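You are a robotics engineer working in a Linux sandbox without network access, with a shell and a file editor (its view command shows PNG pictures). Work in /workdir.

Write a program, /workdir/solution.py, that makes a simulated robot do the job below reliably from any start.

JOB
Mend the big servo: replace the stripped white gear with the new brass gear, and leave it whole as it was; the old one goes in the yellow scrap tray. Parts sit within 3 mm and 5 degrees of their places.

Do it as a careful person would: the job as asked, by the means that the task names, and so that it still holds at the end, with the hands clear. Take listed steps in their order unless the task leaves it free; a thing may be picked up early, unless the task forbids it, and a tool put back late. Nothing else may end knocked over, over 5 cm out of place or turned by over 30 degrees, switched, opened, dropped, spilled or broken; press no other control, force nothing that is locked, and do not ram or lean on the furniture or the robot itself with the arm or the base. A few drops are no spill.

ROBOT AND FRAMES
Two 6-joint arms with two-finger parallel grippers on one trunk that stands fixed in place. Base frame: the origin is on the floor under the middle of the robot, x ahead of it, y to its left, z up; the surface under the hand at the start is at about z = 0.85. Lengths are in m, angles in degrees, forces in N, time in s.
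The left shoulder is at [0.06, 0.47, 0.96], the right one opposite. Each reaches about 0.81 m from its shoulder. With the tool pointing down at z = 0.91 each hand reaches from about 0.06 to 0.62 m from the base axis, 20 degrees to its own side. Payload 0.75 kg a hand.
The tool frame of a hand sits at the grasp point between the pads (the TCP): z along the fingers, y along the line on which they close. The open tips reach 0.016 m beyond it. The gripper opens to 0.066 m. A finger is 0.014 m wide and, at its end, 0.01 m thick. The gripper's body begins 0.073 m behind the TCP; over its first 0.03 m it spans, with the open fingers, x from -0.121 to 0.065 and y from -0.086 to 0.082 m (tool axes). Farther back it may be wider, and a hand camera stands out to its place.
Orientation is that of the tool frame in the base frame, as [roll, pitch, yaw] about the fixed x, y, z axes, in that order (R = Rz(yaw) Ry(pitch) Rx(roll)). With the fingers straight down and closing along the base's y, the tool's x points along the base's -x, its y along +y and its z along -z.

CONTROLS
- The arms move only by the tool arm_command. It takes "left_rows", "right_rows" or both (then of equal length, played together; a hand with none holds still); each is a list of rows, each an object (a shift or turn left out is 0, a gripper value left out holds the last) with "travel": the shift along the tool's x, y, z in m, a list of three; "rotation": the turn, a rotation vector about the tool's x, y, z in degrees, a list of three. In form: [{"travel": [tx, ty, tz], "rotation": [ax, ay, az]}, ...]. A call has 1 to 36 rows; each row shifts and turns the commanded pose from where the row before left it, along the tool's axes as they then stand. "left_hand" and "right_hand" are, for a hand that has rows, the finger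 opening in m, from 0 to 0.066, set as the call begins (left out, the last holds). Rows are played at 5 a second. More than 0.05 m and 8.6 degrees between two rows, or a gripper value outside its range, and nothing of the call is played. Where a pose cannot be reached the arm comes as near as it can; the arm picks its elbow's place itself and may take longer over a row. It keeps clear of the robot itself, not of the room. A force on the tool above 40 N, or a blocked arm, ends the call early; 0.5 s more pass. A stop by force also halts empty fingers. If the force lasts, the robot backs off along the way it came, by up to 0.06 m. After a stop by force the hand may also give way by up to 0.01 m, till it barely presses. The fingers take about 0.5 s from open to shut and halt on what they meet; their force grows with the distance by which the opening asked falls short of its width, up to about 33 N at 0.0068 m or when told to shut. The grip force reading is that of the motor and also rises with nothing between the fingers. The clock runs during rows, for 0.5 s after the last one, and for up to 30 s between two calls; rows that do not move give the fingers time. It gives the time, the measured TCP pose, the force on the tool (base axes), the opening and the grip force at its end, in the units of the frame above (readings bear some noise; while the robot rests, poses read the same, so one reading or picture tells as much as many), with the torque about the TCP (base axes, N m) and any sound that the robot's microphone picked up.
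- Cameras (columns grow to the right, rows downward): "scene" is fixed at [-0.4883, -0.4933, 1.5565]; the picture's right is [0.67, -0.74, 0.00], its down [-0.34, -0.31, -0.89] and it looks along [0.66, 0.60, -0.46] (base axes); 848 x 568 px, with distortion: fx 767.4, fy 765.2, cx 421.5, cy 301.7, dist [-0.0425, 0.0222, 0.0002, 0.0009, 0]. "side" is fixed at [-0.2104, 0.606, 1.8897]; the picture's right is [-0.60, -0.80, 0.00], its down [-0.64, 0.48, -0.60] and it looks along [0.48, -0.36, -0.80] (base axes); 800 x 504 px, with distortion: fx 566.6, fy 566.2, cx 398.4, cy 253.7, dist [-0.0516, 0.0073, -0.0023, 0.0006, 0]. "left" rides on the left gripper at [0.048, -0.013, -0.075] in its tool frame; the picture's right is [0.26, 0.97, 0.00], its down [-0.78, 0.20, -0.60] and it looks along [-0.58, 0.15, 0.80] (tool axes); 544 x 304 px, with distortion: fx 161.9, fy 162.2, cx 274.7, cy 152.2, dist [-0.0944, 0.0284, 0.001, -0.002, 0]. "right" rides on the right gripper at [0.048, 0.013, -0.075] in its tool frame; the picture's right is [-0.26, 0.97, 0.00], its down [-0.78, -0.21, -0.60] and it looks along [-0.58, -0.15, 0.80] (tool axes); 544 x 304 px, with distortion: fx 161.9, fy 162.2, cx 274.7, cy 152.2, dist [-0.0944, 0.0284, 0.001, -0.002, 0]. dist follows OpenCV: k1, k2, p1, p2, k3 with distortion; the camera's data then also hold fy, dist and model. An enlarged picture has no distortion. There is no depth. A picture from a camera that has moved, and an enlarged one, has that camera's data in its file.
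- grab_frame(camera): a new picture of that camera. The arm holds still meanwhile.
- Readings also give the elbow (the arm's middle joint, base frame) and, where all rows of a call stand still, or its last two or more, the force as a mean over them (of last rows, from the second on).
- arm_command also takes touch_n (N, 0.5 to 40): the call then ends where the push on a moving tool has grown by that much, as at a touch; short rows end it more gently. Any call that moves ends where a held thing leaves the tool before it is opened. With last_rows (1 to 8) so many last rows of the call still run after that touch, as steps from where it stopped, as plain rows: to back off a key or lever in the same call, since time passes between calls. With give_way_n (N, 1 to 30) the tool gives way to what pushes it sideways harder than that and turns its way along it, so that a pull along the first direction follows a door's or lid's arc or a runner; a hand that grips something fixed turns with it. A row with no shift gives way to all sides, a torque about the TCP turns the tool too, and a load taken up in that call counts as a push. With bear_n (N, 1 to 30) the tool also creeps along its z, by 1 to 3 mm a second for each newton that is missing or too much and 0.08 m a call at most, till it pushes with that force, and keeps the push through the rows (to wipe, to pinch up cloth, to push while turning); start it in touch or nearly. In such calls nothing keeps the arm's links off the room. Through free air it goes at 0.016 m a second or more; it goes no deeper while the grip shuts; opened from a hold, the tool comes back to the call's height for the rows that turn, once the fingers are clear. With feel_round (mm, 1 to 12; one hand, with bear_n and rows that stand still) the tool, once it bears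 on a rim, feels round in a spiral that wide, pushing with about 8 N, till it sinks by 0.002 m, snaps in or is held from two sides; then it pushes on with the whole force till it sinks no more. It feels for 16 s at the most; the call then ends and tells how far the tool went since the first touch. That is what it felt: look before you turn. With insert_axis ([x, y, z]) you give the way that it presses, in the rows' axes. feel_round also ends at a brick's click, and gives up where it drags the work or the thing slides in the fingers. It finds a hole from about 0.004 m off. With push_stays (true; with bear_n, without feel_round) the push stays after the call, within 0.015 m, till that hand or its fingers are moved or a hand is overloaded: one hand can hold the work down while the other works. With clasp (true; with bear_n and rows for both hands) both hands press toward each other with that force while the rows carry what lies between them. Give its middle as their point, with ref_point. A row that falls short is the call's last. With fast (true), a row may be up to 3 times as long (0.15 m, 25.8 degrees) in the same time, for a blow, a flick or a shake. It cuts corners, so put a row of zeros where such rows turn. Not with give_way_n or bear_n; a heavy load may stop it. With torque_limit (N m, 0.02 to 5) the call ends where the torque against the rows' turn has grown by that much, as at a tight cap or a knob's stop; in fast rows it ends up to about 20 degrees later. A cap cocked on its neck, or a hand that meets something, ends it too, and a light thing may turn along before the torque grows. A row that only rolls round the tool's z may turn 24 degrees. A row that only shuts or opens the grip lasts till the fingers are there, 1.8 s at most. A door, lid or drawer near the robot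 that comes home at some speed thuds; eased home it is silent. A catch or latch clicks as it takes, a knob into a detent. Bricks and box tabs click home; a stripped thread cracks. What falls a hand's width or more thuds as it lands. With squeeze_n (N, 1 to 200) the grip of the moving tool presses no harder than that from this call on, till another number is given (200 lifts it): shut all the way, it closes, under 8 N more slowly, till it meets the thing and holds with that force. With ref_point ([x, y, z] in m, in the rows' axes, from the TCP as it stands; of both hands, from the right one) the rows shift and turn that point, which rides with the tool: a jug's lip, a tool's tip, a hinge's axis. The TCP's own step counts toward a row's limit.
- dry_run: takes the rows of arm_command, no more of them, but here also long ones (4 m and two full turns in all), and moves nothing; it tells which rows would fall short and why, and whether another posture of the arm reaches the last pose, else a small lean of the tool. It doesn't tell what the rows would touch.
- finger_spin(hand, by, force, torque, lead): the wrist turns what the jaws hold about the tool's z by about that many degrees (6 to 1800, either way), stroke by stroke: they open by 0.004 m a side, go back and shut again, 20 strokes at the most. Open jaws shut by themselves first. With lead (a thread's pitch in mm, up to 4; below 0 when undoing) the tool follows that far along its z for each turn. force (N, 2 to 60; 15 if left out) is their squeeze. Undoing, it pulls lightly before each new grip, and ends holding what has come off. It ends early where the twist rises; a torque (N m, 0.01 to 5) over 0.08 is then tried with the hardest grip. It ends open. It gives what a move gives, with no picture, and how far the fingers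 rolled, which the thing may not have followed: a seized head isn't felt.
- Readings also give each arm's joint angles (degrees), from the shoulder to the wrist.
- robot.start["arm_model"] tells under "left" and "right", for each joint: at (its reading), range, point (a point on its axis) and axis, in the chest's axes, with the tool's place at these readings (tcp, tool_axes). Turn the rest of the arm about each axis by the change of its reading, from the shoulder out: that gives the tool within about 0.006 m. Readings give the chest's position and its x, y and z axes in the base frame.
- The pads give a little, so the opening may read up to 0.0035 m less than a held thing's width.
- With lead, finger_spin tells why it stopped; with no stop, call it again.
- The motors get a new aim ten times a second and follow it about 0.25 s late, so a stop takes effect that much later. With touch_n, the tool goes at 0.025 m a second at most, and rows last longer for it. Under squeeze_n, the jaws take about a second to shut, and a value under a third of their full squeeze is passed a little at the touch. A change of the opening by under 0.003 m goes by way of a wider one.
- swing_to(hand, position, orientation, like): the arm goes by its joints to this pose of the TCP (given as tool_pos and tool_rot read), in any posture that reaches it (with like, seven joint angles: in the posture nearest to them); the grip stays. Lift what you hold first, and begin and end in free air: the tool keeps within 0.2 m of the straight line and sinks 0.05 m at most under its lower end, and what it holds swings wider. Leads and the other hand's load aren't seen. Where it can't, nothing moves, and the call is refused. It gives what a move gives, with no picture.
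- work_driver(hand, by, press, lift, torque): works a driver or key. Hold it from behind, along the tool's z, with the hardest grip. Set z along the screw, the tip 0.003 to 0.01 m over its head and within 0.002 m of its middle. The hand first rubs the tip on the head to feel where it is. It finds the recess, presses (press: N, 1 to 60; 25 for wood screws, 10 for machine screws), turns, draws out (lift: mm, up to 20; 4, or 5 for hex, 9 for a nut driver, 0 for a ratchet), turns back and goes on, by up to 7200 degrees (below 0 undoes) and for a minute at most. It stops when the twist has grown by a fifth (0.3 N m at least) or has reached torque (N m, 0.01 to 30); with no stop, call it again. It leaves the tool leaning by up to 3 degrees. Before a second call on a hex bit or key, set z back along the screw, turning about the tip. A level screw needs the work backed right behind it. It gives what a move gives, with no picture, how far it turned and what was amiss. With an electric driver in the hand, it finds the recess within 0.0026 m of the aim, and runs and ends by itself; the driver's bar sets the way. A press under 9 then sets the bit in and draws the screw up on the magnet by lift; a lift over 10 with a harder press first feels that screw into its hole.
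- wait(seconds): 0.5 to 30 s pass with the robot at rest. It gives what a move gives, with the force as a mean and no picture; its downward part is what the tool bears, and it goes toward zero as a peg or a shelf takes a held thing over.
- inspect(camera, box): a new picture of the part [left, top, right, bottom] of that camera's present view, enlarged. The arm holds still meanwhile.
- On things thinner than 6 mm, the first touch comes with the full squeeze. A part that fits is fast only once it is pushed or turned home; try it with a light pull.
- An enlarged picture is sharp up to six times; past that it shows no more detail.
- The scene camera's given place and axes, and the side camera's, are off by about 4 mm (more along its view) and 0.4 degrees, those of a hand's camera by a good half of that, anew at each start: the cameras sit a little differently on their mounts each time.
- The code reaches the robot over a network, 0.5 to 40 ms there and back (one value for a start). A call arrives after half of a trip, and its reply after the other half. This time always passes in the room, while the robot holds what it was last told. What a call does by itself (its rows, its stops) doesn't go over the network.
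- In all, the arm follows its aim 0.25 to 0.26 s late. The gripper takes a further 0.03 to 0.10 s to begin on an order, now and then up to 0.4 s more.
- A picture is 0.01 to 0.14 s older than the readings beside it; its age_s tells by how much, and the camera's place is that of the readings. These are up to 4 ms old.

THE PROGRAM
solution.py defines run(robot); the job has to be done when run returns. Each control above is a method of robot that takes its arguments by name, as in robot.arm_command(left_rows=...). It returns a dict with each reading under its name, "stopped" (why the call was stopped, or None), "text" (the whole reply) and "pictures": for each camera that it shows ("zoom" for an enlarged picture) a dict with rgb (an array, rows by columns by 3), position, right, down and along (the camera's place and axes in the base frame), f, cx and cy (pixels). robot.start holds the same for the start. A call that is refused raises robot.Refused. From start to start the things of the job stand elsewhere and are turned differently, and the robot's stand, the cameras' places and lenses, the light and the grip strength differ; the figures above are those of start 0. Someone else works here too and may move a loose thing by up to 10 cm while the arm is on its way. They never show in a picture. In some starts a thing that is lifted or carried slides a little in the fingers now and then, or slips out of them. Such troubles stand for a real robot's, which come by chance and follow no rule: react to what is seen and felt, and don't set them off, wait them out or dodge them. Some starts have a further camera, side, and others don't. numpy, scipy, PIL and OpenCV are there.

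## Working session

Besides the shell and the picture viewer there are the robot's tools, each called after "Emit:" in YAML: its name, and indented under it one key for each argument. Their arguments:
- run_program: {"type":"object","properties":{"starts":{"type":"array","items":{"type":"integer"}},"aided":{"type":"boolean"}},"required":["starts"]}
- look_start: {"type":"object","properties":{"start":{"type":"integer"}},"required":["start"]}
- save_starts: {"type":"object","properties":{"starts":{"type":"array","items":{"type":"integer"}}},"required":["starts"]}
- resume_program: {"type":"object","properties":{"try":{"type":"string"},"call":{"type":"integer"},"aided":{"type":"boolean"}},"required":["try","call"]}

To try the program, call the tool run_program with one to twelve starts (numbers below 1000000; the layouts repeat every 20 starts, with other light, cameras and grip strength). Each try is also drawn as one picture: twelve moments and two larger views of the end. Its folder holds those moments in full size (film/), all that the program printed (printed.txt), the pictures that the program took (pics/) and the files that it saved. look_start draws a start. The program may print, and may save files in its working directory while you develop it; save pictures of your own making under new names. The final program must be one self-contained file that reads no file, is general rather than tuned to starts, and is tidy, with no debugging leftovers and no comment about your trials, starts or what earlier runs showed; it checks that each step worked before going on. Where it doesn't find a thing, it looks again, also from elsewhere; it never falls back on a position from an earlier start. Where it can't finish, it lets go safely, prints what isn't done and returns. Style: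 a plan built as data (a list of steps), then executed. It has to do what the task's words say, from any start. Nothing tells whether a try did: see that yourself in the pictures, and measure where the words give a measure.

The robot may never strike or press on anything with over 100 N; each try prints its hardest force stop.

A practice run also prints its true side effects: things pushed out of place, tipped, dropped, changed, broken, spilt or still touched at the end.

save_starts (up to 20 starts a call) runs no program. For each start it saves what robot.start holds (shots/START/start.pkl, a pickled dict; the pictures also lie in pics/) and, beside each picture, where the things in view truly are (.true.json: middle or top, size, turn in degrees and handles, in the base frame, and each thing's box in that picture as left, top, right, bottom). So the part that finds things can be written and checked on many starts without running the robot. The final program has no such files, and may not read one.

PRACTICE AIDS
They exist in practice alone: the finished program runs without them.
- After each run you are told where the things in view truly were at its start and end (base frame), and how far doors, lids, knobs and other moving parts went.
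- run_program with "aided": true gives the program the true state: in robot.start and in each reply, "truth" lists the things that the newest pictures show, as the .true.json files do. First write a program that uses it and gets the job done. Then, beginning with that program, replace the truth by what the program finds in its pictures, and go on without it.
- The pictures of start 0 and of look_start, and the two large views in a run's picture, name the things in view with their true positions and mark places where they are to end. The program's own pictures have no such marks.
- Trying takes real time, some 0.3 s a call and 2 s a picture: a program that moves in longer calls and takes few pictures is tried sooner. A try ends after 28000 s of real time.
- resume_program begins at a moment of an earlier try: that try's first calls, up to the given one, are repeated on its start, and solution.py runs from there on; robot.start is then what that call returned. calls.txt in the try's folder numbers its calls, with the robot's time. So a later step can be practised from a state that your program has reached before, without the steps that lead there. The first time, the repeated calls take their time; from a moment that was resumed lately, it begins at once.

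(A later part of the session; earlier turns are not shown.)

```bash
cd /workdir && cat src/c_vision.py src/d_arm.py
```

```text
# ---------------------------------------------------------------- pictures

GLARE = 0.45


def tone_map(rgb, tone):
    """A picture in which things of that tone are brighter than what lies round them."""
    r, g, b = rgb[..., 0], rgb[..., 1], rgb[..., 2]
    if tone == 'dark':
        return -(r + g + b) / 3
    if tone == 'blue':
        return b - r
    if tone == 'not blue':
        return r - b
    if tone == 'red':
        return r - g
    if tone == 'white':
        return 2 * np.minimum(r, b) - r
    if tone == 'grey':
        return 100 * (b + 15) / (r + 25)
    if tone == 'pale':
        return b - 0.6 * r
    if tone == 'yellow':
        share = cv2.GaussianBlur((g - b) / (g + b + 20), (0, 0), 0.8)
        return 200 * np.clip(share / np.percentile(share, 99.5), 0.36, 0.6)
    return 0.8 * g - 1.2 * b


def colour_mask(rgb, colour):
    """The pixels of that colour, judged against the well lit wood in the same picture."""
    smooth = cv2.GaussianBlur(rgb, (0, 0), 0.7) + 4
    r, g, b = np.moveaxis(smooth, -1, 0)
    warmth = (r - b) * ((r > g) & (r < 1.5 * g) & (r < 2.4 * b))
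    wood = smooth[warmth >= np.percentile(warmth[warmth >= min(8, warmth.max())], 50)]
    r, g, b = np.moveaxis(smooth / np.median(wood, axis=0), -1, 0)
    return {'wood': (r > 0.78 * b) & (r > 0.31),
            'red': (r > 1.6 * g) & (r > 1.3 * b),
            'yellow': (g > 1.28 * b) & (g > 0.85 * r) | (g > 1.8 * b) & (g > 0.65 * r),
            'white': (r < 0.81 * b) & (r > 0.5 * b) & (b > 0.7),
            'dim': (r < 0.83 * b) & (r > 0.35 * b) & (r < 0.62),
            'black': (r < 0.9 * b) & (r > 0.35 * b) & (r < 0.28)}[colour]


class View:
    """One picture without distortion, and where its camera stood."""

    def __init__(self, picture):
        self.f, self.centre = picture['f'], np.array([picture['cx'], picture['cy']])
        rgb = picture['rgb']
        if 'dist' in picture:
            given = np.array([[self.f, 0, self.centre[0]], [0, picture['fy'], self.centre[1]], [0, 0, 1]])
            square = np.array([[self.f, 0, self.centre[0]], [0, self.f, self.centre[1]], [0, 0, 1]])
            rgb = cv2.undistort(np.ascontiguousarray(rgb), given, np.array(picture['dist'], float), None, square)
        self.rgb = rgb.astype(np.float32)
        self.size = np.array(rgb.shape[1::-1])
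        self.place = camera_place(picture)
        self.tones = {}

    def tone(self, name):
        if name not in self.tones:
            self.tones[name] = tone_map(self.rgb, name)
        return self.tones[name]

    def project(self, points):
        local = apply(inverse(self.place), points)
        return self.centre + self.f * local[..., :2] / np.maximum(local[..., 2:], 0.004)

    def depth(self, point):
        return float((point - self.place[:3, 3]) @ self.place[:3, 2])

    def shows(self, pixels, margin=0):
        return np.all((pixels >= margin) & (pixels <= self.size - 1 - margin), axis=-1)

    def on_level(self, pixels, z):
        """Where the rays through these pixels meet the level z."""
        flat = (np.asarray(pixels, float) - self.centre) / self.f
        rays = np.concatenate([flat, np.ones_like(flat[..., :1])], -1) @ self.place[:3, :3].T
        return self.place[:3, 3] + rays * (z - self.place[2, 3]) / np.minimum(rays[..., 2:], -1e-3)

    def mask(self, pieces, grow=0):
        """The pixels that these convex pieces (corners in the room) cover."""
        canvas = np.zeros(self.size[::-1], np.uint8)
        for piece in pieces:
            hull = cv2.convexHull(np.clip(self.project(piece), -4000, 4000).astype(np.float32))
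            cv2.fillConvexPoly(canvas, np.round(hull * 16).astype(np.int32), 1, shift=4)
        if grow:
            canvas = cv2.dilate(canvas, cv2.getStructuringElement(cv2.MORPH_ELLIPSE, (2 * grow + 1,) * 2))
        return canvas.astype(bool)

    def patches(self, mask, level, smallest, largest):
        """The places on that level of the mask's patches of a fitting size."""
        _, _, stats, middles = cv2.connectedComponentsWithStats(mask.astype(np.uint8))
        return [point for point, (_, _, width, height, area) in zip(self.on_level(middles[1:], level), stats[1:])
                for pixel in [self.depth(point) / self.f]
                if smallest < np.sqrt(area) * pixel and max(width, height) * pixel < largest]

    def pick(self, image, pixels):
        index = np.clip(np.round(pixels).astype(int), 0, self.size - 1)
        return image[index[..., 1], index[..., 0]]


class Patch:
    """The main patch of one colour near a point, as far as the given pieces leave it free."""

    def __init__(self, view, colour, point, pieces):
        self.view, self.point, self.free = view, point, ~view.mask(pieces, 2)
        coloured = binary_opening(colour_mask(view.rgb, colour) & self.free, iterations=2)
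        count, labels, stats, middles = cv2.connectedComponentsWithStats(coloured.astype(np.uint8))
        distances = np.linalg.norm(middles - view.project(point), axis=1) * view.depth(point) / view.f
        canvas = np.zeros(labels.shape, np.uint8)
        if count > 1:
            main = 1 + np.argmax(stats[1:, cv2.CC_STAT_AREA] / (1 + (distances[1:] / 0.01) ** 2))
            cv2.fillConvexPoly(canvas, cv2.convexHull(cv2.findNonZero((labels == main).astype(np.uint8))), 1)
        self.inside = canvas.astype(bool) & self.free

    def covered(self, corners):
        return self.view.mask([corners]) & self.free

    def centred(self, corners, T):
        """T, shifted on its level so that these corners, placed by it, come over the patch."""
        masks = self.inside, self.covered(apply(T, corners))
        if not all(mask.any() for mask in masks):
            return T
        here, there = self.view.on_level([np.argwhere(mask).mean(0)[::-1] for mask in masks], T[2, 3])
        return shifted(T, here - there)

    def match(self, corners):
        """How well the patch agrees with the outline of these corners, from 0 to 1; little of it may be unseen."""
        covered = self.covered(corners)
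        whole = cv2.contourArea(cv2.convexHull(self.view.project(corners).astype(np.float32)))
        return (covered & self.inside).sum() / max((covered | self.inside).sum(), 0.75 * whole, 1)


def camera_place(picture):
    axes = np.array([picture['right'], picture['down'], picture['along']]).T
    return pose(picture['position'], Rotation.from_matrix(axes).as_matrix())


class Camera:
    """One of the cameras."""

    def __init__(self, robot, name):
        self.robot, self.name, self.lens = robot, name, robot.start['pictures'][name]
        self.place = camera_place(self.lens)

    def look(self, points=None, zoom=6.0):
        """A new picture that holds these points, enlarged as far as they allow."""
        size = np.array(self.lens['rgb'].shape[1::-1], float)
        low, high = np.zeros(2), size
        if points is not None:
            local = apply(inverse(self.place), np.reshape(points, (-1, 3)))
            flat = np.clip(local[:, :2] / np.maximum(local[:, 2:], 0.01), -1.8, 1.8)
            square = np.minimum((flat ** 2).sum(1, keepdims=True), 3.0)
            k1, k2 = self.lens.get('dist', [0, 0])[:2]
            pixels = self.lens['f'] * flat * (1 + k1 * square + k2 * square ** 2) + [self.lens['cx'], self.lens['cy']]
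            low, high = np.clip(pixels.min(0) - 6, 0, size), np.clip(pixels.max(0) + 6, 0, size)
            half = np.maximum(high - low, size / zoom) / 2
            middle = np.clip((low + high) / 2, half, size - half)
            low, high = middle - half, middle + half
        reply = self.robot.inspect(camera=self.name, box=[int(round(v)) for v in (*low, *high)])
        return View(reply['pictures']['zoom'])


# ---------------------------------------------------------------- fitting a model's outline to pictures

class Outline:
    """The points of one shape's silhouette that a view can show; others are (shape, pose) pairs round it.

    The cover's glossy lid only shows its own tone when it faces the camera.
    """

    def __init__(self, view, shape, T, others, spacing):
        ends = []
        for piece in shape.pieces:
            pixels = view.project(apply(T, piece)).astype(np.float32)
            hull = cv2.convexHull(pixels, clockwise=False, returnPoints=False)[:, 0]
            ends.append(np.stack([piece[hull], piece[np.roll(hull, -1)]], 1))
        ends = np.concatenate(ends)
        pixels = view.project(apply(T, ends))
        along = pixels[:, 1] - pixels[:, 0]
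        spans = np.linalg.norm(along, axis=1) + 1e-9
        total = np.concatenate([[0], np.cumsum(spans)])
        marks = np.arange(spacing / 2, total[-1], min(spacing, total[-1] / 12))
        edge = np.searchsorted(total, marks) - 1
        share = ((marks - total[edge]) / spans[edge])[:, None]
        points = ends[edge, 0] + share * (ends[edge, 1] - ends[edge, 0])
        normals = np.stack([along[edge, 1], -along[edge, 0]], 1) / spans[edge, None]
        pixels = view.project(apply(T, points))
        keep = view.shows(pixels, 4)
        alike = pieces_of([(other, place) for other, place in others if shape.blends_with(other)])
        if alike or len(shape.pieces) > 1:
            keep &= ~view.pick(view.mask(alike + shape.placed(T)), pixels + 2.5 * normals)
        across = normals @ view.place[:3, :2].T * 1.2 * MM
        probes = apply(T, points) + np.array([across, -across])
        for other, place in others:
            keep &= ~other.hides(place, view.place[:3, 3], probes.reshape(-1, 3)).reshape(2, -1).any(0)
        if shape.seen_where is not None:
            keep &= shape.seen_where(points)
        if shape.name == 'lid':
            sight = view.place[:3, 3] - T[:3, 3]
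            keep &= sight @ T[:3, 2] > GLARE * length(sight)
        self.view, self.shape = view, shape
        self.points, self.normals, self.pixels = points[keep], normals[keep], pixels[keep]

    def slopes(self, offsets, blur):
        """How steeply the shape's tone falls outward, at these offsets along each normal."""
        sideways = self.normals[:, ::-1] * [1, -1]
        grid = (self.pixels[:, None, None] + offsets[None, :, None, None] * self.normals[:, None, None]
                + np.array([-1.0, 0.0, 1.0])[None, None, :, None] * sideways[:, None, None])
        values = map_coordinates(self.view.tone(self.shape.tone), [grid[..., 1], grid[..., 0]],
                                 order=1, mode='nearest').mean(-1)
        step = offsets[1] - offsets[0]
        return -gaussian_filter1d(values, blur / step, axis=1, order=1, mode='nearest') / step

    def search(self, reach):
        """Finds the edge near each point; sets its pixel and how far it is trusted."""
        offsets = np.arange(-reach - 3, reach + 3.01, 0.5)
        slopes = self.slopes(offsets, 0.8 + reach / 15)
        peaks = np.zeros_like(slopes)
        middle = slopes[:, 1:-1]
        peaks[:, 1:-1] = middle * ((middle >= slopes[:, :-2]) & (middle > slopes[:, 2:]))
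        nearness = np.exp(-0.5 * (offsets / reach) ** 2) * (abs(offsets) <= reach)
        best = np.clip(np.argmax(peaks * nearness, axis=1), 1, len(offsets) - 2)
        rows = np.arange(len(best))
        before, top, after = slopes[rows, best - 1], slopes[rows, best], slopes[rows, best + 1]
        fraction = np.clip(0.5 * (before - after) / np.minimum(before - 2 * top + after, -1e-6), -0.5, 0.5)
        self.found = self.pixels + (offsets[best] + 0.5 * fraction)[:, None] * self.normals
        strength = (peaks * (nearness > 0))[rows, best]
        self.trust = np.clip((strength - 0.8) / 2.5, 0, 1)


def outlines(views, shapes, T, others, spacing=3.0):
    """The visible silhouettes of a model at pose T."""
    lines = [Outline(view, shape, T, [(s, T) for s in shapes if s is not shape] + list(others), spacing)
             for view in views for shape in shapes if shape.tone]
    return [line for line in lines if len(line.points)]


def slide(view, shapes, T, others, reach):
    """Moves T across the view, by up to reach pixels, to where its outline meets the most edges."""
    steps = np.arange(-reach, reach + 1, max(1.0, reach / 25))
    shifts = np.stack(np.meshgrid(steps, steps), -1).reshape(-1, 2)
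    votes = np.zeros(len(shifts))
    free = ~view.mask([piece for shape, place in others if shape.name == 'finger' for piece in shape.placed(place)], 3)
    for outline in outlines([view], shapes, T, [], spacing=5.0):
        smooth = cv2.GaussianBlur(view.tone(outline.shape.tone), (0, 0), 1.0 + reach / 25)
        slope = np.stack(np.gradient(smooth)[::-1], -1) * free[..., None]
        slope /= np.linalg.norm(slope, axis=-1, keepdims=True) + 2.0
        pixels = outline.pixels[:, None] + shifts[None]
        fall = -np.einsum('psk,pk->ps', view.pick(slope, pixels), outline.normals) * view.shows(pixels)
        votes += outline.shape.weight * (np.maximum(fall, 0) ** 2).sum(0)
    best = shifts[np.argmax(votes * (1 - 0.1 * (shifts ** 2).sum(1) / reach ** 2))]
    return shifted(T, view.place[:3, :2] @ best * view.depth(T[:3, 3]) / view.f)


class Fit:
    """A model's pose, and the share and count of the points of its visible outline that lie on edges of the picture.

    `holes` counts such points round its holes, less those that lie on no edge.
    """

    def __init__(self, T, support=0.0, count=0, holes=0):
        self.T, self.support, self.count, self.holes = T, support, count, holes

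    def score(self):
        return self.support * self.count

    def good(self, support=0.6, count=25):
        return self.support >= support and self.count >= count


def fit(views, shapes, T, others=(), reaches=(8, 5, 3, 2), shift_sd=0.01, turn_sd=(5, 5, 5), prior=None):
    """Refines T so that the model's outline lies on the pictures' edges; it is held loosely to the prior."""
    prior = T if prior is None else prior
    stiffness = 1 / np.concatenate([np.broadcast_to(shift_sd, 3), np.radians(turn_sd)]) ** 2
    for reach in reaches:
        lines = outlines(views, shapes, T, others)
        if not lines:
            return Fit(T)
        for line in lines:
            line.search(reach)
        trust = np.concatenate([line.trust * line.shape.weight for line in lines])
        for step in range(5):
            misses, rows = [], []
            for line in lines:
                points, view = apply(T, line.points), line.view
                pixels = view.project(points)
                misses.append(np.sum((line.found - pixels) * line.normals, 1))
                pull = np.concatenate([view.f * line.normals,
                                       -np.sum((pixels - view.centre) * line.normals, 1)[:, None]], 1)
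                pull = pull @ view.place[:3, :3].T / ((points - view.place[:3, 3]) @ view.place[:3, 2])[:, None]
                rows.append(np.concatenate([pull, np.cross(points - T[:3, 3], pull)], 1))
            gap, J = np.concatenate(misses), np.concatenate(rows)
            weight = trust / (1 + (gap / (reach * (0.5 if step < 2 else 0.25))) ** 2) ** 2
            drift = np.concatenate([T[:3, 3] - prior[:3, 3], to_rotvec(T[:3, :3] @ prior[:3, :3].T)])
            change = np.linalg.solve(J.T @ (J * weight[:, None]) + np.diag(stiffness),
                                     J.T @ (weight * gap) - stiffness * drift)
            T = pose(T[:3, 3] + change[:3], from_rotvec(change[3:]) @ T[:3, :3])
    hits = (abs(gap) < 1.2) & (np.concatenate([line.trust for line in lines]) > 0.2)
    shapes = [line.shape for line in lines for _ in line.points]
    return Fit(T, float(np.average(hits, weights=[shape.weight for shape in shapes])), int(hits.sum()),
               sum(1 if hit else -1 for hit, shape in zip(hits, shapes) if shape.name == 'hole'))


def locate(view, shapes, T, others, within, turn_sd=(5, 5, 5), enough=0.9):
    """Fits a model that may stand up to within from T, from several first guesses if need be."""
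    reach = max(int(within * view.f / view.depth(T[:3, 3])), 4)
    spread = np.ptp(np.clip(view.project(corners_of(shapes, T)), 0, view.size), axis=0).max()
    reaches = [wide for wide in (28, 20, 14) if wide < 0.7 * reach * spread / view.f] + [10, 7, 5, 3, 2]
    leans = [np.zeros(3), *(0.7 * np.diag(turn_sd)), *(-0.7 * np.diag(turn_sd))]
    best = Fit(T)
    for lean in leans:
        guess = slide(view, shapes, pose(T[:3, 3], from_rotvec(np.radians(lean)) @ T[:3, :3]), others, reach)
        found = fit([view], shapes, guess, others, reaches, within, turn_sd, prior=T)
        if found.score() > best.score():
            best = found
        if best.good(enough):
            break
    return best


# ---------------------------------------------------------------- moving an arm

class Linkage:
    """The six joints of one arm."""

    JOINTS = [0, 1, 3, 4, 5, 6]

    def __init__(self, model, chest):
        self.zero = np.radians(np.array(model['at'])[self.JOINTS])
        self.limits = np.radians(np.array(model['range'])[self.JOINTS])
        self.points = apply(chest, np.array(model['point'])[self.JOINTS])
        axes = np.array(model['axis'])[self.JOINTS] @ chest[:3, :3].T
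        self.axes = axes / np.linalg.norm(axes, axis=1, keepdims=True)
        self.tool = chest @ pose(model['tcp'], Rotation.from_matrix(np.array(model['tool_axes']).T).as_matrix())

    def forward(self, angles):
        """The tool's pose, and how it changes with each joint."""
        T, axes, points = np.eye(4), [], []
        turns = from_rotvec(self.axes * (angles - self.zero)[:, None])
        for axis, point, R in zip(self.axes, self.points, turns):
            axes.append(T[:3, :3] @ axis)
            points.append(apply(T, point))
            T = T @ pose(point - R @ point, R)
        T = T @ self.tool
        return T, np.vstack([np.cross(axes, T[:3, 3] - np.array(points)).T, np.array(axes).T])

    def solve(self, T, angles):
        """The joint angles, near the given ones, that bring the tool to T or closest to it."""
        for _ in range(30):
            now, J = self.forward(angles)
            error = np.concatenate([T[:3, 3] - now[:3, 3], to_rotvec(T[:3, :3] @ now[:3, :3].T)])
            if abs(error).max() < 1e-6:
                break
            step = np.linalg.solve(J.T @ J + 1e-5 * np.eye(6), J.T @ error)
            angles = angles + step * min(1.0, 0.3 / (abs(step).max() + 1e-12))
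            angles = np.clip(angles, self.limits[:, 0], self.limits[:, 1])
        return angles


class Arm:
    """Moves one arm to poses as its motors read them.

    A joint only turns once its aim leads it by some slack, so that is added in the direction of travel.
    The sag that is left is learnt from where each move ends.
    """

    WRIST, BOTH_LINKS = millimetres(0, 0, -216), 0.606
    SLACK = np.radians([0.1, 0.7, 0.4, 0.12, 0.25, 0.15])
    STIFFNESS = 320
    NOTICED = np.radians([0.04, 0.1, 0.15, 0.1, 0.15, 0.2])

    def __init__(self, robot, side):
        self.robot, self.side, self.heard = robot, side, []
        start = robot.start
        self.linkage = Linkage(start['arm_model'][side], pose(start['chest position'], np.array(start['chest axes']).T))
        self.shoulder = self.linkage.points[1]
        self.note(start)
        self.aim = self.tool
        self.sag, self.ways = np.zeros(6), np.zeros(6)

    def note(self, reply):
        self.reply = reply
        self.heard += [line for line in reply['text'].split('\n') if line.startswith('heard')]
        rotation = Rotation.from_euler('xyz', reply[self.side + '_tool_rot'], degrees=True).as_matrix()
        self.opening = reply[self.side + '_gripper_width']
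        self.stands_at(pose(reply[self.side + '_tool_pos'], rotation),
                       np.radians(np.array(reply[self.side + '_joint angles'])[Linkage.JOINTS]))
        return reply

    def stands_at(self, tool, rough_angles):
        self.tool, self.angles = tool, self.linkage.solve(tool, rough_angles)

    def play(self, aims, **options):
        """Takes the aim through these poses."""
        rows = []
        for aim in aims:
            distance, angle = apart(self.aim, aim)
            count = int(max(distance / 0.045, angle / 8)) + 1
            for target in [between(self.aim, aim, (k + 1) / count) for k in range(count)]:
                step = inverse(self.aim) @ target
                rows.append({'travel': step[:3, 3].round(7).tolist(),
                             'rotation': np.degrees(to_rotvec(step[:3, :3])).round(5).tolist()})
                self.aim = target
        for first in range(0, len(rows), 36):
            reply = self.note(self.robot.arm_command(**{self.side + '_rows': rows[first:first + 36]}, **options))
            if reply['stopped']:
                self.aim = self.tool
                raise Trouble(f'the {self.side} arm stopped: {reply["stopped"]}')

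    def follow(self, poses, learn=0.6, **options):
        """Takes the tool through these poses."""
        aims, angles = [], self.angles
        for T in poses:
            before, angles = angles, self.linkage.solve(T, angles)
            share = np.clip(abs(angles - before) * len(poses) / self.NOTICED - 0.5, 0, 1)
            self.ways += share * (np.sign(angles - before) - self.ways)
            aims.append(self.linkage.forward(angles + self.sag + self.SLACK * self.ways)[0])
        self.play(aims + aims[-1:], **options)
        self.sag += learn * np.clip(angles - self.angles, -0.03, 0.03)

    def push(self, sag):
        """Roughly the force that comes of the change from that sag, if the tool has not given way to it."""
        shift = length(self.linkage.forward(self.angles)[1][:3] @ (self.sag - sag))
        return self.STIFFNESS * shift / max(length(self.tool[:3, 3] - self.shoulder), 0.35) ** 2

    def bearing(self, T):
        out = T[..., :2, 3] - self.shoulder[:2]
        return np.degrees(np.arctan2(out[..., 1], out[..., 0]))

    def wrist(self, T):
        """With the hand at T: the wrist's distance from the shoulder, its bend, and the roll of the last joint."""
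        out = T[..., :3, :3] @ self.WRIST + T[..., :3, 3] - self.shoulder
        distance = np.linalg.norm(out, axis=-1, keepdims=True)
        out /= distance
        above = (UP - out * out[..., 2:]) / np.sqrt(1 - out[..., 2:] ** 2)
        straight = np.minimum(distance / self.BOTH_LINKS, 1)
        forearm = np.einsum('...ij,...i->j...', T[..., :3, :3], out * straight - above * np.sqrt(1 - straight ** 2))
        return distance[..., 0], np.degrees(np.arccos(forearm[2])), np.degrees(np.arctan2(-forearm[1], -forearm[0]))

    def roll(self, T):
        return self.wrist(T)[2]

    def course(self, A, B, step=0.02):
        """Poses along the straight way from A to B; the wrist rolls round the side on which it has no stop."""
        spin = self.roll(B) - self.roll(A) + wrapped(self.bearing(B) - self.bearing(A))
        unspun = pose(B[:3, 3], turn('z', -spin) @ B[:3, :3])
        distance, angle = apart(A, unspun)
        count = int(max(distance / step, np.hypot(angle, spin) / 6)) + 1
        poses = [between(A, unspun, (k + 1) / count) for k in range(count)]
        return [pose(T[:3, 3], turn('z', spin * (k + 1) / count) @ T[:3, :3]) for k, T in enumerate(poses)]
```

```bash
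cd /workdir && cat src/e_hand.py src/f_bench.py src/g_things.py
```

```text
# ---------------------------------------------------------------- the working hand

TIPS = pose(millimetres(3, -1.3, 16))
WIDE_OPEN = 0.066
EMPTY = 5 * MM


def grip_rotation(heading, lean):
    """Fingers down, the camera's side toward the heading, and the wrist leaning that way (or back, below 0)."""
    return turn('z', heading) @ turn('y', lean) @ np.diag([1.0, -1.0, -1.0])


class Hand:
    """The left hand, moved by its grip frame. What its camera sees corrects what the motors read."""

    def __init__(self, robot):
        self.arm, self.camera = Arm(robot, 'left'), Camera(robot, 'left')
        self.mount = inverse(self.arm.tool) @ self.camera.place
        self.tips, self.offset, self.twist = TIPS, np.zeros(3), np.eye(3)

    @property
    def pose(self):
        T = self.arm.tool @ self.tips
        return pose(T[:3, 3] + self.offset, self.twist @ T[:3, :3])

    @property
    def eye(self):
        return self.pose @ inverse(self.tips) @ self.mount

    def as_read(self, G):
        return pose(G[:3, 3] - self.offset, self.twist.T @ G[:3, :3]) @ inverse(self.tips)

    def correct(self, seen, true):
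        """Takes up the error by which a fixed thing was seen off its place."""
        G, T = true @ inverse(seen) @ self.pose, self.arm.tool @ self.tips
        self.offset, self.twist = G[:3, 3] - T[:3, 3], G[:3, :3] @ T[:3, :3].T

    def shapes(self, eye=None):
        """The fingers as they stand now, or as they stood when the camera was there."""
        G = self.pose if eye is None else eye @ inverse(self.mount) @ self.tips
        return standing(fingers(self.arm.opening) + finger_roots(self.arm.opening), G)

    def look(self, points=None, zoom=6.0):
        """A new picture. The arm may still be settling, so its pose is read anew from the camera's place."""
        self.camera.place = self.eye
        view = self.camera.look(points, zoom)
        self.arm.stands_at(view.place @ inverse(self.mount), self.arm.angles)
        view.place = self.eye
        return view

    def look_at_fingers(self):
        return self.look(corners_of(fingers(WIDE_OPEN), self.pose), 2)

    def calibrate(self, views):
        """Measures where the open fingertips lie before the camera, against the brightest of several backgrounds."""
        view = views[-1]
        view.rgb = np.max([other.rgb for other in views], 0)
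        found = locate(view, fingers(self.arm.opening), self.pose, [], 8 * MM, (0.1, 0.1, 0.1), 0.8)
        if not found.good(0.6):
            raise Trouble('the fingertips were not made out')
        self.tips = self.tips @ inverse(self.pose) @ found.T

    def stretch(self, grips):
        """How hard it is for the arm to hold each of these poses; 0 is at ease."""
        distance, bend, roll = self.arm.wrist(pose(-self.offset) @ grips)
        return (lack(0.57, distance, 3 * MM) + lack(0.585, distance, 0.7 * MM)
                + lack(bend, 25, 1.5) + lack(118, bend, 1) + lack(157, abs(roll), 1))

    def follow(self, grips, **options):
        self.arm.follow([self.as_read(G) for G in grips], **options)

    def move(self, G, step=0.02, **options):
        self.follow(self.arm.course(self.pose, G, step), **options)

    def reach(self, G, within, tries=4):
        """Moves, and corrects until the hand is there; height may be off three times as far."""
        sag = self.arm.sag.copy()
        for _ in range(tries):
            miss = G[:3, 3] - self.pose[:3, 3]
            if length(miss[:2]) < within and abs(miss[2]) < 3 * within and apart(G, self.pose)[1] < 1:
                return
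            self.move(G)
            if self.arm.push(sag) > 20:
                self.arm.sag = sag
                raise Trouble('something is in the way of the hand')

    def open_to(self, opening, rows=3):
        self.arm.play([self.arm.aim] * rows, left_hand=min(opening, WIDE_OPEN))


# ---------------------------------------------------------------- room on the bench

def gaps(clouds, known):
    """How near each cloud of points comes to the known shapes."""
    return np.min([shape.gap(T, clouds).min(1) for shape, T in known if shape.solid and shape not in PLATES], 0)


class Bench:
    """A map of the bench top round the servo.

    Whatever hides its wood is taken to be tall, but to lean back from the front edge as an easel does.
    """

    CELL, SPAN, EASEL = 5 * MM, 0.4, np.radians(56)

    def __init__(self, servo):
        self.level = servo[2, 3] + BENCH
        self.corner = servo[:2, 3] - self.SPAN
        steps = np.arange(0, 2 * self.SPAN, self.CELL)
        xs, ys = np.meshgrid(self.corner[0] + steps, self.corner[1] + steps, indexing='ij')
        self.cells = np.stack([xs, ys, np.full_like(xs, self.level)], -1)
        self.wood, self.other = np.zeros((2, *xs.shape), bool)
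        self.room = self.bare = np.full(xs.shape, self.SPAN)
        self.ground = self.level + PLATE * np.any([shape.gap(servo, self.cells + UP * MM) < 0 for shape in PLATES], 0)
        self.front = self.corner[0]

    def note(self, view, known):
        """Adds what a wide picture from the hand shows above the knuckles and beside the known shapes."""
        pixels = view.project(self.cells)
        seen = view.shows(pixels, 2) & (pixels[..., 1] < 0.65 * view.size[1])
        seen &= ~view.pick(view.mask(pieces_of(known), 5), pixels)
        wood = view.pick(colour_mask(view.rgb, 'wood'), pixels)
        self.wood |= seen & wood
        self.other |= seen & ~wood
        front = int(np.median(np.argmax(self.wood, 0)[self.wood.any(0)]))
        self.front = self.corner[0] + front * self.CELL
        behind_edge = self.cells[..., 0] > self.front + 20 * MM
        tall = binary_closing(binary_opening(self.other & behind_edge, np.ones((3, 3))), np.ones((7, 7)))
        self.room = (distance_transform_edt(~tall) - distance_transform_edt(tall)) * self.CELL
        self.bare = distance_transform_edt(self.wood & ~self.other) * self.CELL

    def at(self, layer, points):
        index = np.clip(np.round((points[..., :2] - self.corner) / self.CELL).astype(int), 0, len(layer) - 1)
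        return layer[index[..., 0], index[..., 1]]

    def crowding(self, poses, points, known, margin):
        """How badly points that ride with each pose crowd the bench and what stands on it; 0 is at ease."""
        points = carried(poses, points)
        x, _, z = np.moveaxis(points - [self.front, 0, self.level], -1, 0)
        room = np.maximum(self.at(self.room, points), z * np.cos(self.EASEL) - x * np.sin(self.EASEL))
        return (lack(room.min(1), 30 * MM, 4 * MM) + lack(gaps(points, known), margin, 0.08 * margin)
                + lack((points[..., 2] - self.at(self.ground, points)).min(1), 0.4 * margin, 0.05 * margin))


# ---------------------------------------------------------------- the loose things

LEANS = (-38, 48)


def landing(grip, spare):
    """How a part that is so gripped can best be stood down: quarter turns from upright, and the hand's lean."""
    across = abs(grip[2, 1]) > 0.7
    lean = lean_of(turn('y', 90 * across) @ grip[:3, :3])
    return min((turns, np.clip(wrapped(lean + by), *LEANS))
               for turns, by in ((2 * across, 0), (1, 90), (1, -90), (2, 180))
               if LEANS[0] - spare <= wrapped(lean + by) <= LEANS[1] + spare)


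class Thing:
    """Something loose: its model, its colours, and the ways in which it can come to rest.

    It looks the same after a turn by its period; fits start from its `spins`, lest teeth or holes mislead them.
    Its outline also stays the same after a half turn about each of `flips`; only its holes tell those poses apart.
    It is on the 'bench', in the 'hand', in the 'tray', seated on the 'servo', 'askew' on top of it, or 'lost'.
    """

    def __init__(self, name, shapes, colours, period, spins=(0,), tilts=(), flips='', support=0.7):
        self.name, self.shapes, self.colours, self.support = name, shapes, colours.split(), support
        self.period, self.spins, self.tilts = period, spins, tilts
        self.corners = corners_of(shapes)
        self.size = np.ptp(self.corners, axis=0).max()
        body = corners_of(shapes[:1])
        self.middle = (body.min(0) + body.max(0)) / 2
        self.flips = [pose(self.middle, turn(axis, 180)) @ pose(-self.middle) for axis in flips]
        self.where, self.pose = 'lost', None

    def lowest(self, T):
        return apply(T, self.corners)[:, 2].min()

    def resting(self, rotation, point, level):
        """Its pose when it lies on that level, so turned, with its middle over the point."""
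        return pose([*(point - rotation @ self.middle)[:2], level - self.lowest(pose(rotation=rotation))], rotation)

    def rests(self):
        """For each way in which it can rest, upright first, the rotations in which it may be found."""
        yaw = 0 if self.pose is None else yaw_of(self.pose)
        return ([[turn('z', yaw + way) for way in ((0,) if len(self.spins) > 1 else range(-90, 90, 10))]]
                + [[turn('z', way) @ turn(*tilt) for way in range(0, 360, 10)] for tilt in self.tilts])

    def locate(self, view, T, others, within, turn_sd):
        best = Fit(T)
        for spin in self.spins:
            found = locate(view, self.shapes, T @ pose(rotation=turn('z', spin)), others, within, turn_sd,
                           0.8 if len(self.spins) == 1 else 0.0)
            best = max(best, found, key=Fit.score)
            if best.good(self.support + 0.2):
                break
        return best

    def unflipped(self, view, found, others):
        """The fit, or one with the same outline whose holes match the picture clearly better."""
        flipped = [fit([view], self.shapes, found.T @ flip, others, (4, 3, 2), 2 * MM, (2, 2, 2))
                   for flip in self.flips]
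        return max([found] + [other for other in flipped if other.good(self.support) and other.holes > found.holes + 8],
                   key=lambda other: other.holes)

    def identify(self, patch, level, others):
        """Its pose if it is what makes that patch, lying on that level in one of its ways; else None."""
        def match(T):
            return patch.match(apply(T, self.corners))

        merits = {}
        for rotations in self.rests():
            guesses = [patch.centred(self.corners, self.resting(R, patch.point, level)) for R in rotations]
            for T in [T for T in sorted(guesses, key=match, reverse=True)[:4] if match(T) > 0.5]:
                rough = self.locate(patch.view, T, others, 5 * MM, (8, 8, 10))
                found = self.unflipped(patch.view, rough, others)
                if found.good(self.support) and match(found.T) > 0.7 and abs(self.lowest(found.T) - level) < 22 * MM:
                    merits[found] = found.support + match(found.T) - abs(tilt_of(rough.T) - tilt_of(T)) / 150
            if any(merit > self.support + 1.05 and found.holes > 0 for found, merit in merits.items()):
                break
        return max(merits, key=merits.get).T if merits else None


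class Part(Thing):
    """A part of the servo, and how it is best gripped and fitted.

    Its way leads down to its seat, as (shift along the servo, height); its bore engages at the height `entry`.
    Its grips are listed as they differ from the best one.
    """

    def __init__(self, *thing, seat, way, entry, pinch, heading, lean, width, grips, snaps=True, **more):
        super().__init__(*thing, **more)
        self.seat, self.entry = pose(millimetres(*seat)), entry * MM
        self.way = [millimetres(0, aside, height) for aside, height in way]
        self.pinch, self.heading, self.lean, self.width = millimetres(*pinch), heading, lean, width * MM
        self.snaps, self.in_hand = snaps, None
        self.options = np.array(list(grips))
        self.grips = np.array([self.grip(*option) for option in self.options])
        self.turns = np.array([landing(grip, 5)[0] for grip in self.grips])

    def grip(self, heading=0, lean=0, along=0, across=0):
        """The hand's pose in the part's frame, for a grip that differs by so much from the best one."""
        R = turn('y', across) @ grip_rotation(self.heading + heading, self.lean + lean)
        return pose(self.pinch + millimetres(0, along, 0) + 5 * MM * R[:, 2], R)

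    def grips_at(self, T):
        """The numbers of the grips that come from above when it lies at T, and those grips kept off the ground."""
        grips = T @ self.grips
        usable = np.flatnonzero((abs(grips[:, 2, 1]) < 0.45) & (abs(lean_of(grips) - np.mean(LEANS)) < 48))
        grips = grips[usable]
        grips[:, 2, 3] = np.maximum(grips[:, 2, 3], self.lowest(T) + 2 * MM + 5 * MM * abs(grips[:, 2, 0]))
        return usable, inverse(T) @ grips

    def next_grips(self, T):
        """Some of the grips that bring it on furthest when it lies at T."""
        if tilt_of(T) < 20:
            return [self.grip()]
        usable, grips = self.grips_at(T)
        grips = grips[np.lexsort((abs((T @ grips)[:, 2, 1]).round(1), self.turns[usable]))]
        return grips[:4]


def servo_parts():
    leans = range(-180, 180, 10)
    as_disc = dict(pinch=(0, 0, 12), tilts=[('x', 44), ('x', 90)], flips='x',
                   grips=list(product(range(-180, 180, 12), leans, [0], [0])))
    as_gear = dict(as_disc, seat=(*PIN, 0.3), way=[(5, 48), (5, 27), (5, 23), (0, 21.5)], entry=19, snaps=False,
                   heading=90, lean=20)
    return (Part('horn', HORN, 'red', 60, (0, 15, -15, 30), seat=(*SHAFT, 26.5), way=[(0, 21.5), (0, 15), (0, 10.5)], entry=8,
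                 heading=-90, lean=-10, width=30.5, **as_disc),
            Part('cover', COVER, 'dim black', 360, support=0.65, tilts=[('x', 90), ('y', 90)], flips='xyz',
                 seat=(0, 0, 0), way=[(25, 48), (0, 44), (0, 22), (0, 14.5)], entry=12, pinch=(0, -11, 17),
                 heading=-90, lean=-10, width=37.4, grips=product((-180, 0), leans, (0, -14, 24, 38), (0, 90))),
            Part('white gear', gear('white'), 'white', 12, (0, 4, -4), support=0.45, width=24.8, **as_gear),
            Part('brass gear', gear('brass'), 'yellow', 12, (0, 4, -4), support=0.62, width=25.5, **as_gear))
```

```bash
cd /workdir && cat src/h_scene.py src/i_choice.py
```

```text
# ---------------------------------------------------------------- knowing what stands where

class Scene:
    """The servo, the loose things and the hand, as the cameras have shown them."""

    def __init__(self, robot):
        self.robot, self.hand = robot, Hand(robot)
        self.servo = self.bench = None
        self.parts = self.horn, self.cover, self.white, self.brass = servo_parts()
        self.tray = Thing('tray', TRAY, 'yellow', 180)
        self.things = {thing.name: thing for thing in (*self.parts, self.tray)}
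        self.horn.where = self.cover.where = self.white.where = 'servo'

    @property
    def held(self):
        return next((part for part in self.parts if part.where == 'hand'), None)

    def servo_shapes(self, but=None):
        """The servo as it now stands. Gears only hide things here, as their teeth may point anywhere."""
        seated = [part for part in self.parts if part.where == 'servo' and part is not but]
        shapes = MOUNT + ([] if self.cover in seated else WORKS) + ([] if self.horn in seated else OUTPUT_SHAFT)
        for part in seated:
            if part.snaps:
                shapes += [shape.moved(part.seat) for shape in part.shapes if shape.name != 'hole']
            elif self.cover not in seated:
                shapes += [Shape(shape.name, shape.placed(part.seat)) for shape in part.shapes if shape.solid]
        return shapes

    def loose_shapes(self, but=None):
        loose = [thing for thing in self.things.values() if thing.where in ('bench', 'askew') and thing is not but]
        return [pair for thing in loose for pair in standing(thing.shapes, thing.pose)]

    def standing_shapes(self, but=None):
        return standing(self.servo_shapes(but), self.servo) + self.loose_shapes(but)

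    def hand_shapes(self):
        part = self.held
        return self.hand.shapes() + (standing(part.shapes, self.hand.pose @ part.in_hand) if part else [])

    def offset(self, part):
        """Where the held part stands against its seat."""
        return (inverse(self.servo @ part.seat) @ self.hand.pose @ part.in_hand)[:3, 3]

    def note(self, thing, T):
        """Notes a loose thing's pose and what it lies on; on the bench, its height is that of the ground there."""
        middle, in_tray = apply(T, thing.middle), False
        if self.tray.where == 'bench' and thing is not self.tray:
            in_tray = np.all(abs(apply(inverse(self.tray.pose), middle)) < millimetres(37, 47, 35))
        on_top = thing.lowest(T) > self.servo[2, 3] - 28 * MM and length((middle - self.servo[:3, 3])[:2]) < 60 * MM
        thing.where, thing.pose = 'tray' if in_tray else 'askew' if on_top else 'bench', T
        if thing.where == 'bench':
            thing.pose = shifted(T, UP * (self.bench.at(self.bench.ground, middle) - thing.lowest(T)))

    def see_servo(self, within, turn_sd):
        """Looks at the servo and corrects the hand's pose by it; False if it was not made out."""
        hand, shapes = self.hand, self.servo_shapes()
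        end = np.sign(apply(inverse(self.servo), hand.eye[:3, 3])[1] + 10 * MM)
        corners = apply(self.servo, np.concatenate([box(36, 0, 56 * end, -44), box(19, -30 * end, 0, 0, 30)]))
        view = hand.look(np.concatenate([corners + within, corners - within]), 3)
        for wider in (1, 2.5):
            found = locate(view, shapes, self.servo, self.hand_shapes() + self.loose_shapes(), within * wider,
                           np.full(3, turn_sd * wider), 0.8 if turn_sd > 0.5 else 0.0)
            near = apart(found.T, self.servo)[0] < within
            if found.good(0.65 if near else 0.78, 60 if turn_sd > 0.5 else 30):
                hand.correct(found.T, self.servo)
                return True
        return False

    def need_servo(self, within, turn_sd):
        if not self.see_servo(within, turn_sd):
            raise Trouble('the servo was not made out')

    def see(self, thing, T, within, turn_sd=(3, 3, 5)):
        """The thing's pose if it stands about at T, else None."""
        corners = apply(T, thing.corners)
        view = self.hand.look(np.concatenate([corners + within, corners - within]))
        others = (self.hand.shapes() if thing is self.held else self.hand_shapes()) + self.standing_shapes(thing)
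        found = thing.locate(view, T, others, within, turn_sd)
        if thing is not self.held and found.good(0.7 * thing.support):
            found = thing.unflipped(view, found, others)
        return found.T if found.good(thing.support) else None

    def see_loose(self, thing, within):
        """Looks at a loose thing again. One that lies on the bench also tells the hand how high it is."""
        T = self.see(thing, thing.pose, within, (2.5, 2.5, 6))
        if T is None:
            T = self.see(thing, thing.pose, 2.5 * within, (8, 8, 12))
        if T is None:
            thing.where = 'lost'
            raise Trouble(f'the {thing.name} is not where it was last seen')
        self.note(thing, T)
        self.hand.correct(T, thing.pose)

    def see_held(self, part):
        """Notes how the part sits in the fingers; False if it was not made out."""
        if self.hand.arm.opening < EMPTY:
            raise Trouble(f'the {part.name} has left the fingers')
        for within, turn_sd in ((3 * MM, (3, 3, 5)), (8 * MM, (14, 14, 8))):
            T = self.see(part, self.hand.pose @ part.in_hand, within, turn_sd)
            if T is not None:
                part.in_hand = inverse(self.hand.pose) @ T
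                return True
        return False

    def see_height(self, part):
        """Looks at the servo and at the part held just over it, and tells the part's height over its seat."""
        self.need_servo(2 * MM, 0.07)
        if not self.see_held(part):
            raise Trouble(f'the {part.name} was not made out in the fingers')
        return self.offset(part)[2]

    def see_in_tray(self, part):
        tray, wide = self.tray.pose, self.hand.look()
        inside = wide.mask([apply(tray, box(37, -47, 47, 25))]) & ~wide.mask(pieces_of(self.hand.shapes()), 1)
        inside &= colour_mask(wide.rgb, part.colours[0])
        return bool(wide.patches(inside, tray[2, 3] + 12 * MM, 10 * MM, 60 * MM))

    def spot_servo(self, camera, level):
        """The servo's pose from one camera, found by its red horn and blue case; None if it is not seen."""
        def guesses(view, horn):
            poses = [pose(horn, turn('z', yaw)) @ pose(-millimetres(*SHAFT, 40)) for yaw in range(0, 360, 10)]
            masks = [view.mask([apply(T, box(19, -38, 38, 24, -40))]) for T in poses]
            blue = np.array([view.tone('blue')[mask].mean() if mask.any() else -255 for mask in masks])
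            peaks = np.flatnonzero((blue >= np.roll(blue, 1)) & (blue >= np.roll(blue, -1)))
            return [(blue[k], poses[k]) for k in sorted(peaks, key=lambda k: -blue[k])[:2]]

        wide, tilt_sd = camera.look(), 2 if camera is self.hand else 0.4
        horns = wide.patches(colour_mask(wide.rgb, 'red'), level - BENCH + 40 * MM, 14 * MM, 45 * MM)
        horns = [horn for horn in horns if horn[0] > 0.1 and length(horn - self.hand.arm.shoulder) < 0.7]
        for horn in sorted(horns, key=lambda horn: -guesses(wide, horn)[0][0])[:4]:
            near = camera.look(horn + lattice((-60, 60), (-60, 60), (0, -85)))
            for _, T in guesses(near, horn):
                found = locate(near, self.servo_shapes(), T, self.hand.shapes(), 8 * MM, (tilt_sd, tilt_sd, 6), 0.7)
                if found.good(0.65, 60):
                    return pose(found.T[:3, 3], turn('z', yaw_of(found.T)))
        return None

    def recognise(self, thing):
        """Looks from where the hand is for patches of the thing's colour, on the bench and then on the servo."""
        bench, servo, wide = self.bench, self.servo, self.hand.look()
        others = self.hand_shapes() + self.standing_shapes(thing)
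        last = (servo if thing.pose is None else thing.pose)[:3, 3]
        searches = [(bench.level, bench.SPAN, [(shape, T) for shape, T in others if shape not in PLATES])]
        if thing in self.parts and thing.pose is not None:
            alike = [(shape, T) for shape, T in others if shape.name in ('finger', 'output gear', 'pinion', 'tray')]
            searches.append((servo[2, 3] + 24 * MM * (self.cover.where == 'servo'), 50 * MM, alike))
        for (level, span, hiding), colour in product(searches, thing.colours):
            mask = colour_mask(wide.rgb, colour) & ~wide.mask(pieces_of(hiding), 1)
            points = [point for point in wide.patches(mask, level + 10 * MM, 0.3 * thing.size, 2.5 * thing.size)
                      if length((point - servo[:3, 3])[:2]) < span and bench.at(bench.room, point) > -15 * MM]
            for point in sorted(points, key=lambda point: length(point - last))[:3]:
                view = self.hand.look(point + lattice((-1, 1), (-1, 1), (-0.5, 0.5)) * thing.size / MM * 0.8)
                T = thing.identify(Patch(view, colour, point, pieces_of(hiding)), level, others)
                if T is not None:
                    self.note(thing, T)
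                    return True
        return False


# ---------------------------------------------------------------- choosing the hand's poses

OVER_SERVO = 48 * MM
OVER_BENCH = 35 * MM
HOVER = 45 * MM
SPARE = 16 * MM


def easiest(options, costs, limit=np.inf):
    best = int(np.argmin(costs))
    if costs[best] > limit:
        raise Trouble('there is no room for the hand')
    return options[best]


def lifted(poses, height):
    return np.array([shifted(T, UP * height) for T in poses])


class Planner(Scene):
    """Weighs poses and ways of the hand by the arm's reach and the room that there is."""

    def cost(self, grips, opening, known, margin=8 * MM):
        grips = np.array(grips)
        return self.hand.stretch(grips) + self.bench.crowding(grips, hand_skin(opening), known, margin)

    def rolling(self, grips):
        return abs(self.hand.arm.roll(grips) - self.hand.arm.roll(self.hand.pose))

    def cost_on_servo(self, part, grips):
        """What these grips, given in the part's frame, would cost at its seat and on the way down to it."""
        seated = self.servo @ part.seat @ np.array(grips)
        return (self.cost(seated, part.width + SPARE, standing(MOUNT, self.servo), 3 * MM)
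                + self.hand.stretch(lifted(seated, part.way[0][2])))

    def grip_will_do(self, part):
        """Whether the part can be fitted as it now sits in the fingers."""
        grip = inverse(part.in_hand)
        best, now = self.cost_on_servo(part, [part.grip(), grip])
        distance, angle = apart(grip, part.grip())
        return (now < best + 100 and abs(lean_of(grip) - part.lean) < 25 and distance < 8 * MM and angle < 60
                and abs(self.hand.arm.opening - part.width) < 3 * MM)

    def easiest_goal(self, goals, costs, opening, limit):
        """The number of the easiest of these poses, with the way there counted in."""
        rolls, totals = np.round(self.hand.arm.roll(goals) / 45), np.full(len(goals), np.inf)
        for k in sorted((np.argmin(np.where(rolls == roll, costs, np.inf)) for roll in set(rolls)), key=costs.item):
            if costs[k] < min(totals.min(), limit):
                totals[k] = costs[k] + min(self.routes(goals[k], opening)[1]) / 10
        return easiest(range(len(goals)), totals, limit)

    def choose_grip(self, part):
        """A grip, in the part's frame, that suits both where it lies and where it is to go."""
        usable, grips = part.grips_at(part.pose)
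        headings, leans, shifts, _ = part.options[usable].T
        spins = part.period * np.round(headings / part.period)
        unspun = np.array([pose(rotation=turn('z', -spin)) for spin in spins]) @ grips
        grips = part.pose @ grips
        costs = (self.cost(grips, part.width + SPARE, self.standing_shapes(part)) + (grips[:, 2, 1] / 0.04) ** 2
                 + self.hand.stretch(lifted(grips, HOVER)) + self.rolling(grips) / 40 + 100 * (shifts != 0))
        if part is self.white:
            costs += abs(lean_of(grips) - part.lean) / 2
        else:
            unfit = (self.cost_on_servo(part, unspun) + abs(leans) / 2 + abs(headings - spins) / 2
                     + 30 * (part is self.horn) * (spins != 0) + 100 * (abs(leans) > 20))
            costs += np.minimum(unfit, 150) + 400 * (part.turns[usable] - part.turns[usable].min())
        best = self.easiest_goal(lifted(grips, HOVER), costs, part.width + SPARE, 1000)
        part.pose = part.pose @ pose(rotation=turn('z', spins[best]))
        return unspun[best]

    def spots(self, part, grip):
        """Bare places beside the servo where the part, so gripped, can be stood and gripped again; their costs."""
        bench, known, opening = self.bench, self.standing_shapes(), part.width + SPARE
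        neighbours = [thing.pose for thing in self.things.values() if thing.where == 'bench']
        if part is self.horn and self.cover.where == 'servo':
            neighbours.append(easiest(*self.spots(self.cover, self.cover.grip())))
            known += standing(self.cover.shapes, neighbours[-1])
        rest = part.resting(grip_rotation(0, landing(grip, 10)[1]) @ grip[:3, :3].T, np.zeros(3), BENCH)
        spots = np.array([self.servo @ pose(millimetres(x, y, 0), R) @ rest
                          for heading in range(0, 360, 30) for R in [turn('z', heading)]
                          for x, y in product(range(-85, 90, 10), range(-130, 110, 10))])
        rim = part.corners[::max(len(part.corners) // 40, 1)]
        bare = bench.at(bench.bare, carried(spots, rim)).min(1)
        fair = (bare > 4 * MM) & (self.hand.stretch(spots @ grip) < 50)
        if not fair.any():
            raise Trouble('there is no bare place on the bench')
        spots, bare = spots[fair], bare[fair]
        grips, places = spots @ grip, spots[:, :3, :3] @ part.middle + spots[:, :3, 3]
        costs = (self.cost(grips, opening, known) + self.hand.stretch(lifted(grips, HOVER)) + self.rolling(grips) / 8
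                 + np.min([self.cost(spots @ then, opening, known) for then in part.next_grips(rest)], 0) / 2
                 + np.linalg.norm(places - self.servo[:3, 3], axis=1) / 0.02 + lack(bare, 20 * MM, 4 * MM)
                 + lack(places[:, 0] - bench.front, 50 * MM, 8 * MM) + lack(bench.at(bench.room, places), 0.13, 0.01))
        for T in neighbours:
            costs += lack(np.linalg.norm(places - T[:3, 3], axis=1), 90 * MM, 5 * MM)
        return spots, costs + lack(gaps(carried(spots, rim), known), 15 * MM, 1.2 * MM)

    def choose_spot(self, part):
        spots, costs = self.spots(part, inverse(part.in_hand))
        goals = lifted(spots, OVER_BENCH) @ inverse(part.in_hand)
        return spots[self.easiest_goal(goals, costs, self.hand.arm.opening, 1000)]

    def choose_drop(self, part):
        """A pose of the hand in which the held part is just over the tray's floor."""
        tray, inward = self.tray.pose, self.hand.arm.bearing(self.tray.pose) + 180
        points = apply(part.in_hand, part.corners[::7])
        options = list(product((0, -10, 10), (0, -15, 15), (7, 12, 17), (0, -25, 25), range(20, 70, 10)))
        grips = []
        for x, y, height, heading, lean in options:
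            R = grip_rotation(inward + heading, lean)
            middle = apply(tray, millimetres(x, y, 0)) - R @ points.mean(0)
            grips.append(pose([*middle[:2], tray[2, 3] + TRAY_FLOOR + height * MM - (points @ R[2]).min()], R))
        grips, known = np.array(grips), self.standing_shapes(self.tray) + standing(TRAY_WALLS, tray)
        costs = self.cost(grips, part.width + 10 * MM, known) + self.bench.crowding(grips, points, known, 10 * MM)
        costs += self.hand.stretch(lifted(grips, HOVER))
        costs += [np.hypot(x, y) / 4 + height + abs(heading) / 10 + lean / 4 for x, y, height, heading, lean in options]
        return easiest(grips, costs, 600)

    def lookouts(self, point):
        """Poses from which the hand's camera sees the bench round that point over the fingertips; their costs."""
        options = list(product(range(105, 256, 15), (10, 20, 30, 40), (0.31, 0.27)))
        eye = apply(inverse(self.hand.pose), self.hand.eye[:3, 3])
        grips = [pose([*point[:2], self.bench.level] - R @ (eye + distance * turn('y', -18)[:, 2]), R)
                 for heading, lean, distance in options for R in [grip_rotation(heading, lean)]]
        costs = self.cost(grips, WIDE_OPEN, self.standing_shapes(), 40 * MM)
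        costs += [abs(heading - 180) / 15 + lean / 5 + (0.31 - distance) / 0.01 for heading, lean, distance in options]
        return grips, costs

    def routes(self, goal, opening):
        """Some ways to a pose, and their costs: direct or raised, turning on the way, at an end or drawn in."""
        hand, part, points = self.hand, self.held, hand_skin(opening)
        if part:
            points = np.concatenate([points, apply(part.in_hand, part.corners[::max(len(part.corners) // 30, 1)])])

        def raised(G):
            lacking = self.servo[2, 3] + OVER_SERVO - apply(G, points)[:, 2].min()
            return [G, shifted(G, UP * lacking)] if lacking > MM else [G]

        routes, costs, known, inward = [], [], self.standing_shapes(), np.array([-0.07, 0, 0.02])
        for start, end in product(raised(hand.pose), raised(goal)):
            here, there = start[:3, 3], end[:3, 3]
            for place in (None, here, there, here + inward, there + inward, here + 2 * inward):
                middle = [] if place is None else [pose(place, start[:3, :3]), pose(place, end[:3, :3])]
                stops = [hand.pose, start, *middle, end, goal]
                legs = [hand.arm.course(A, B) for A, B in zip(stops, stops[1:]) if not np.allclose(A, B)]
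                route = np.array([G for leg in legs for G in leg] or [goal])
                over_edge = lack(route[:, 0, 3] - self.bench.front, 30 * MM, 5 * MM) if part else 0
                routes.append(route)
                costs.append(np.sum(hand.stretch(route) + self.bench.crowding(route, points, known, 14 * MM)
                                    + over_edge + 1))
        return routes, costs
```

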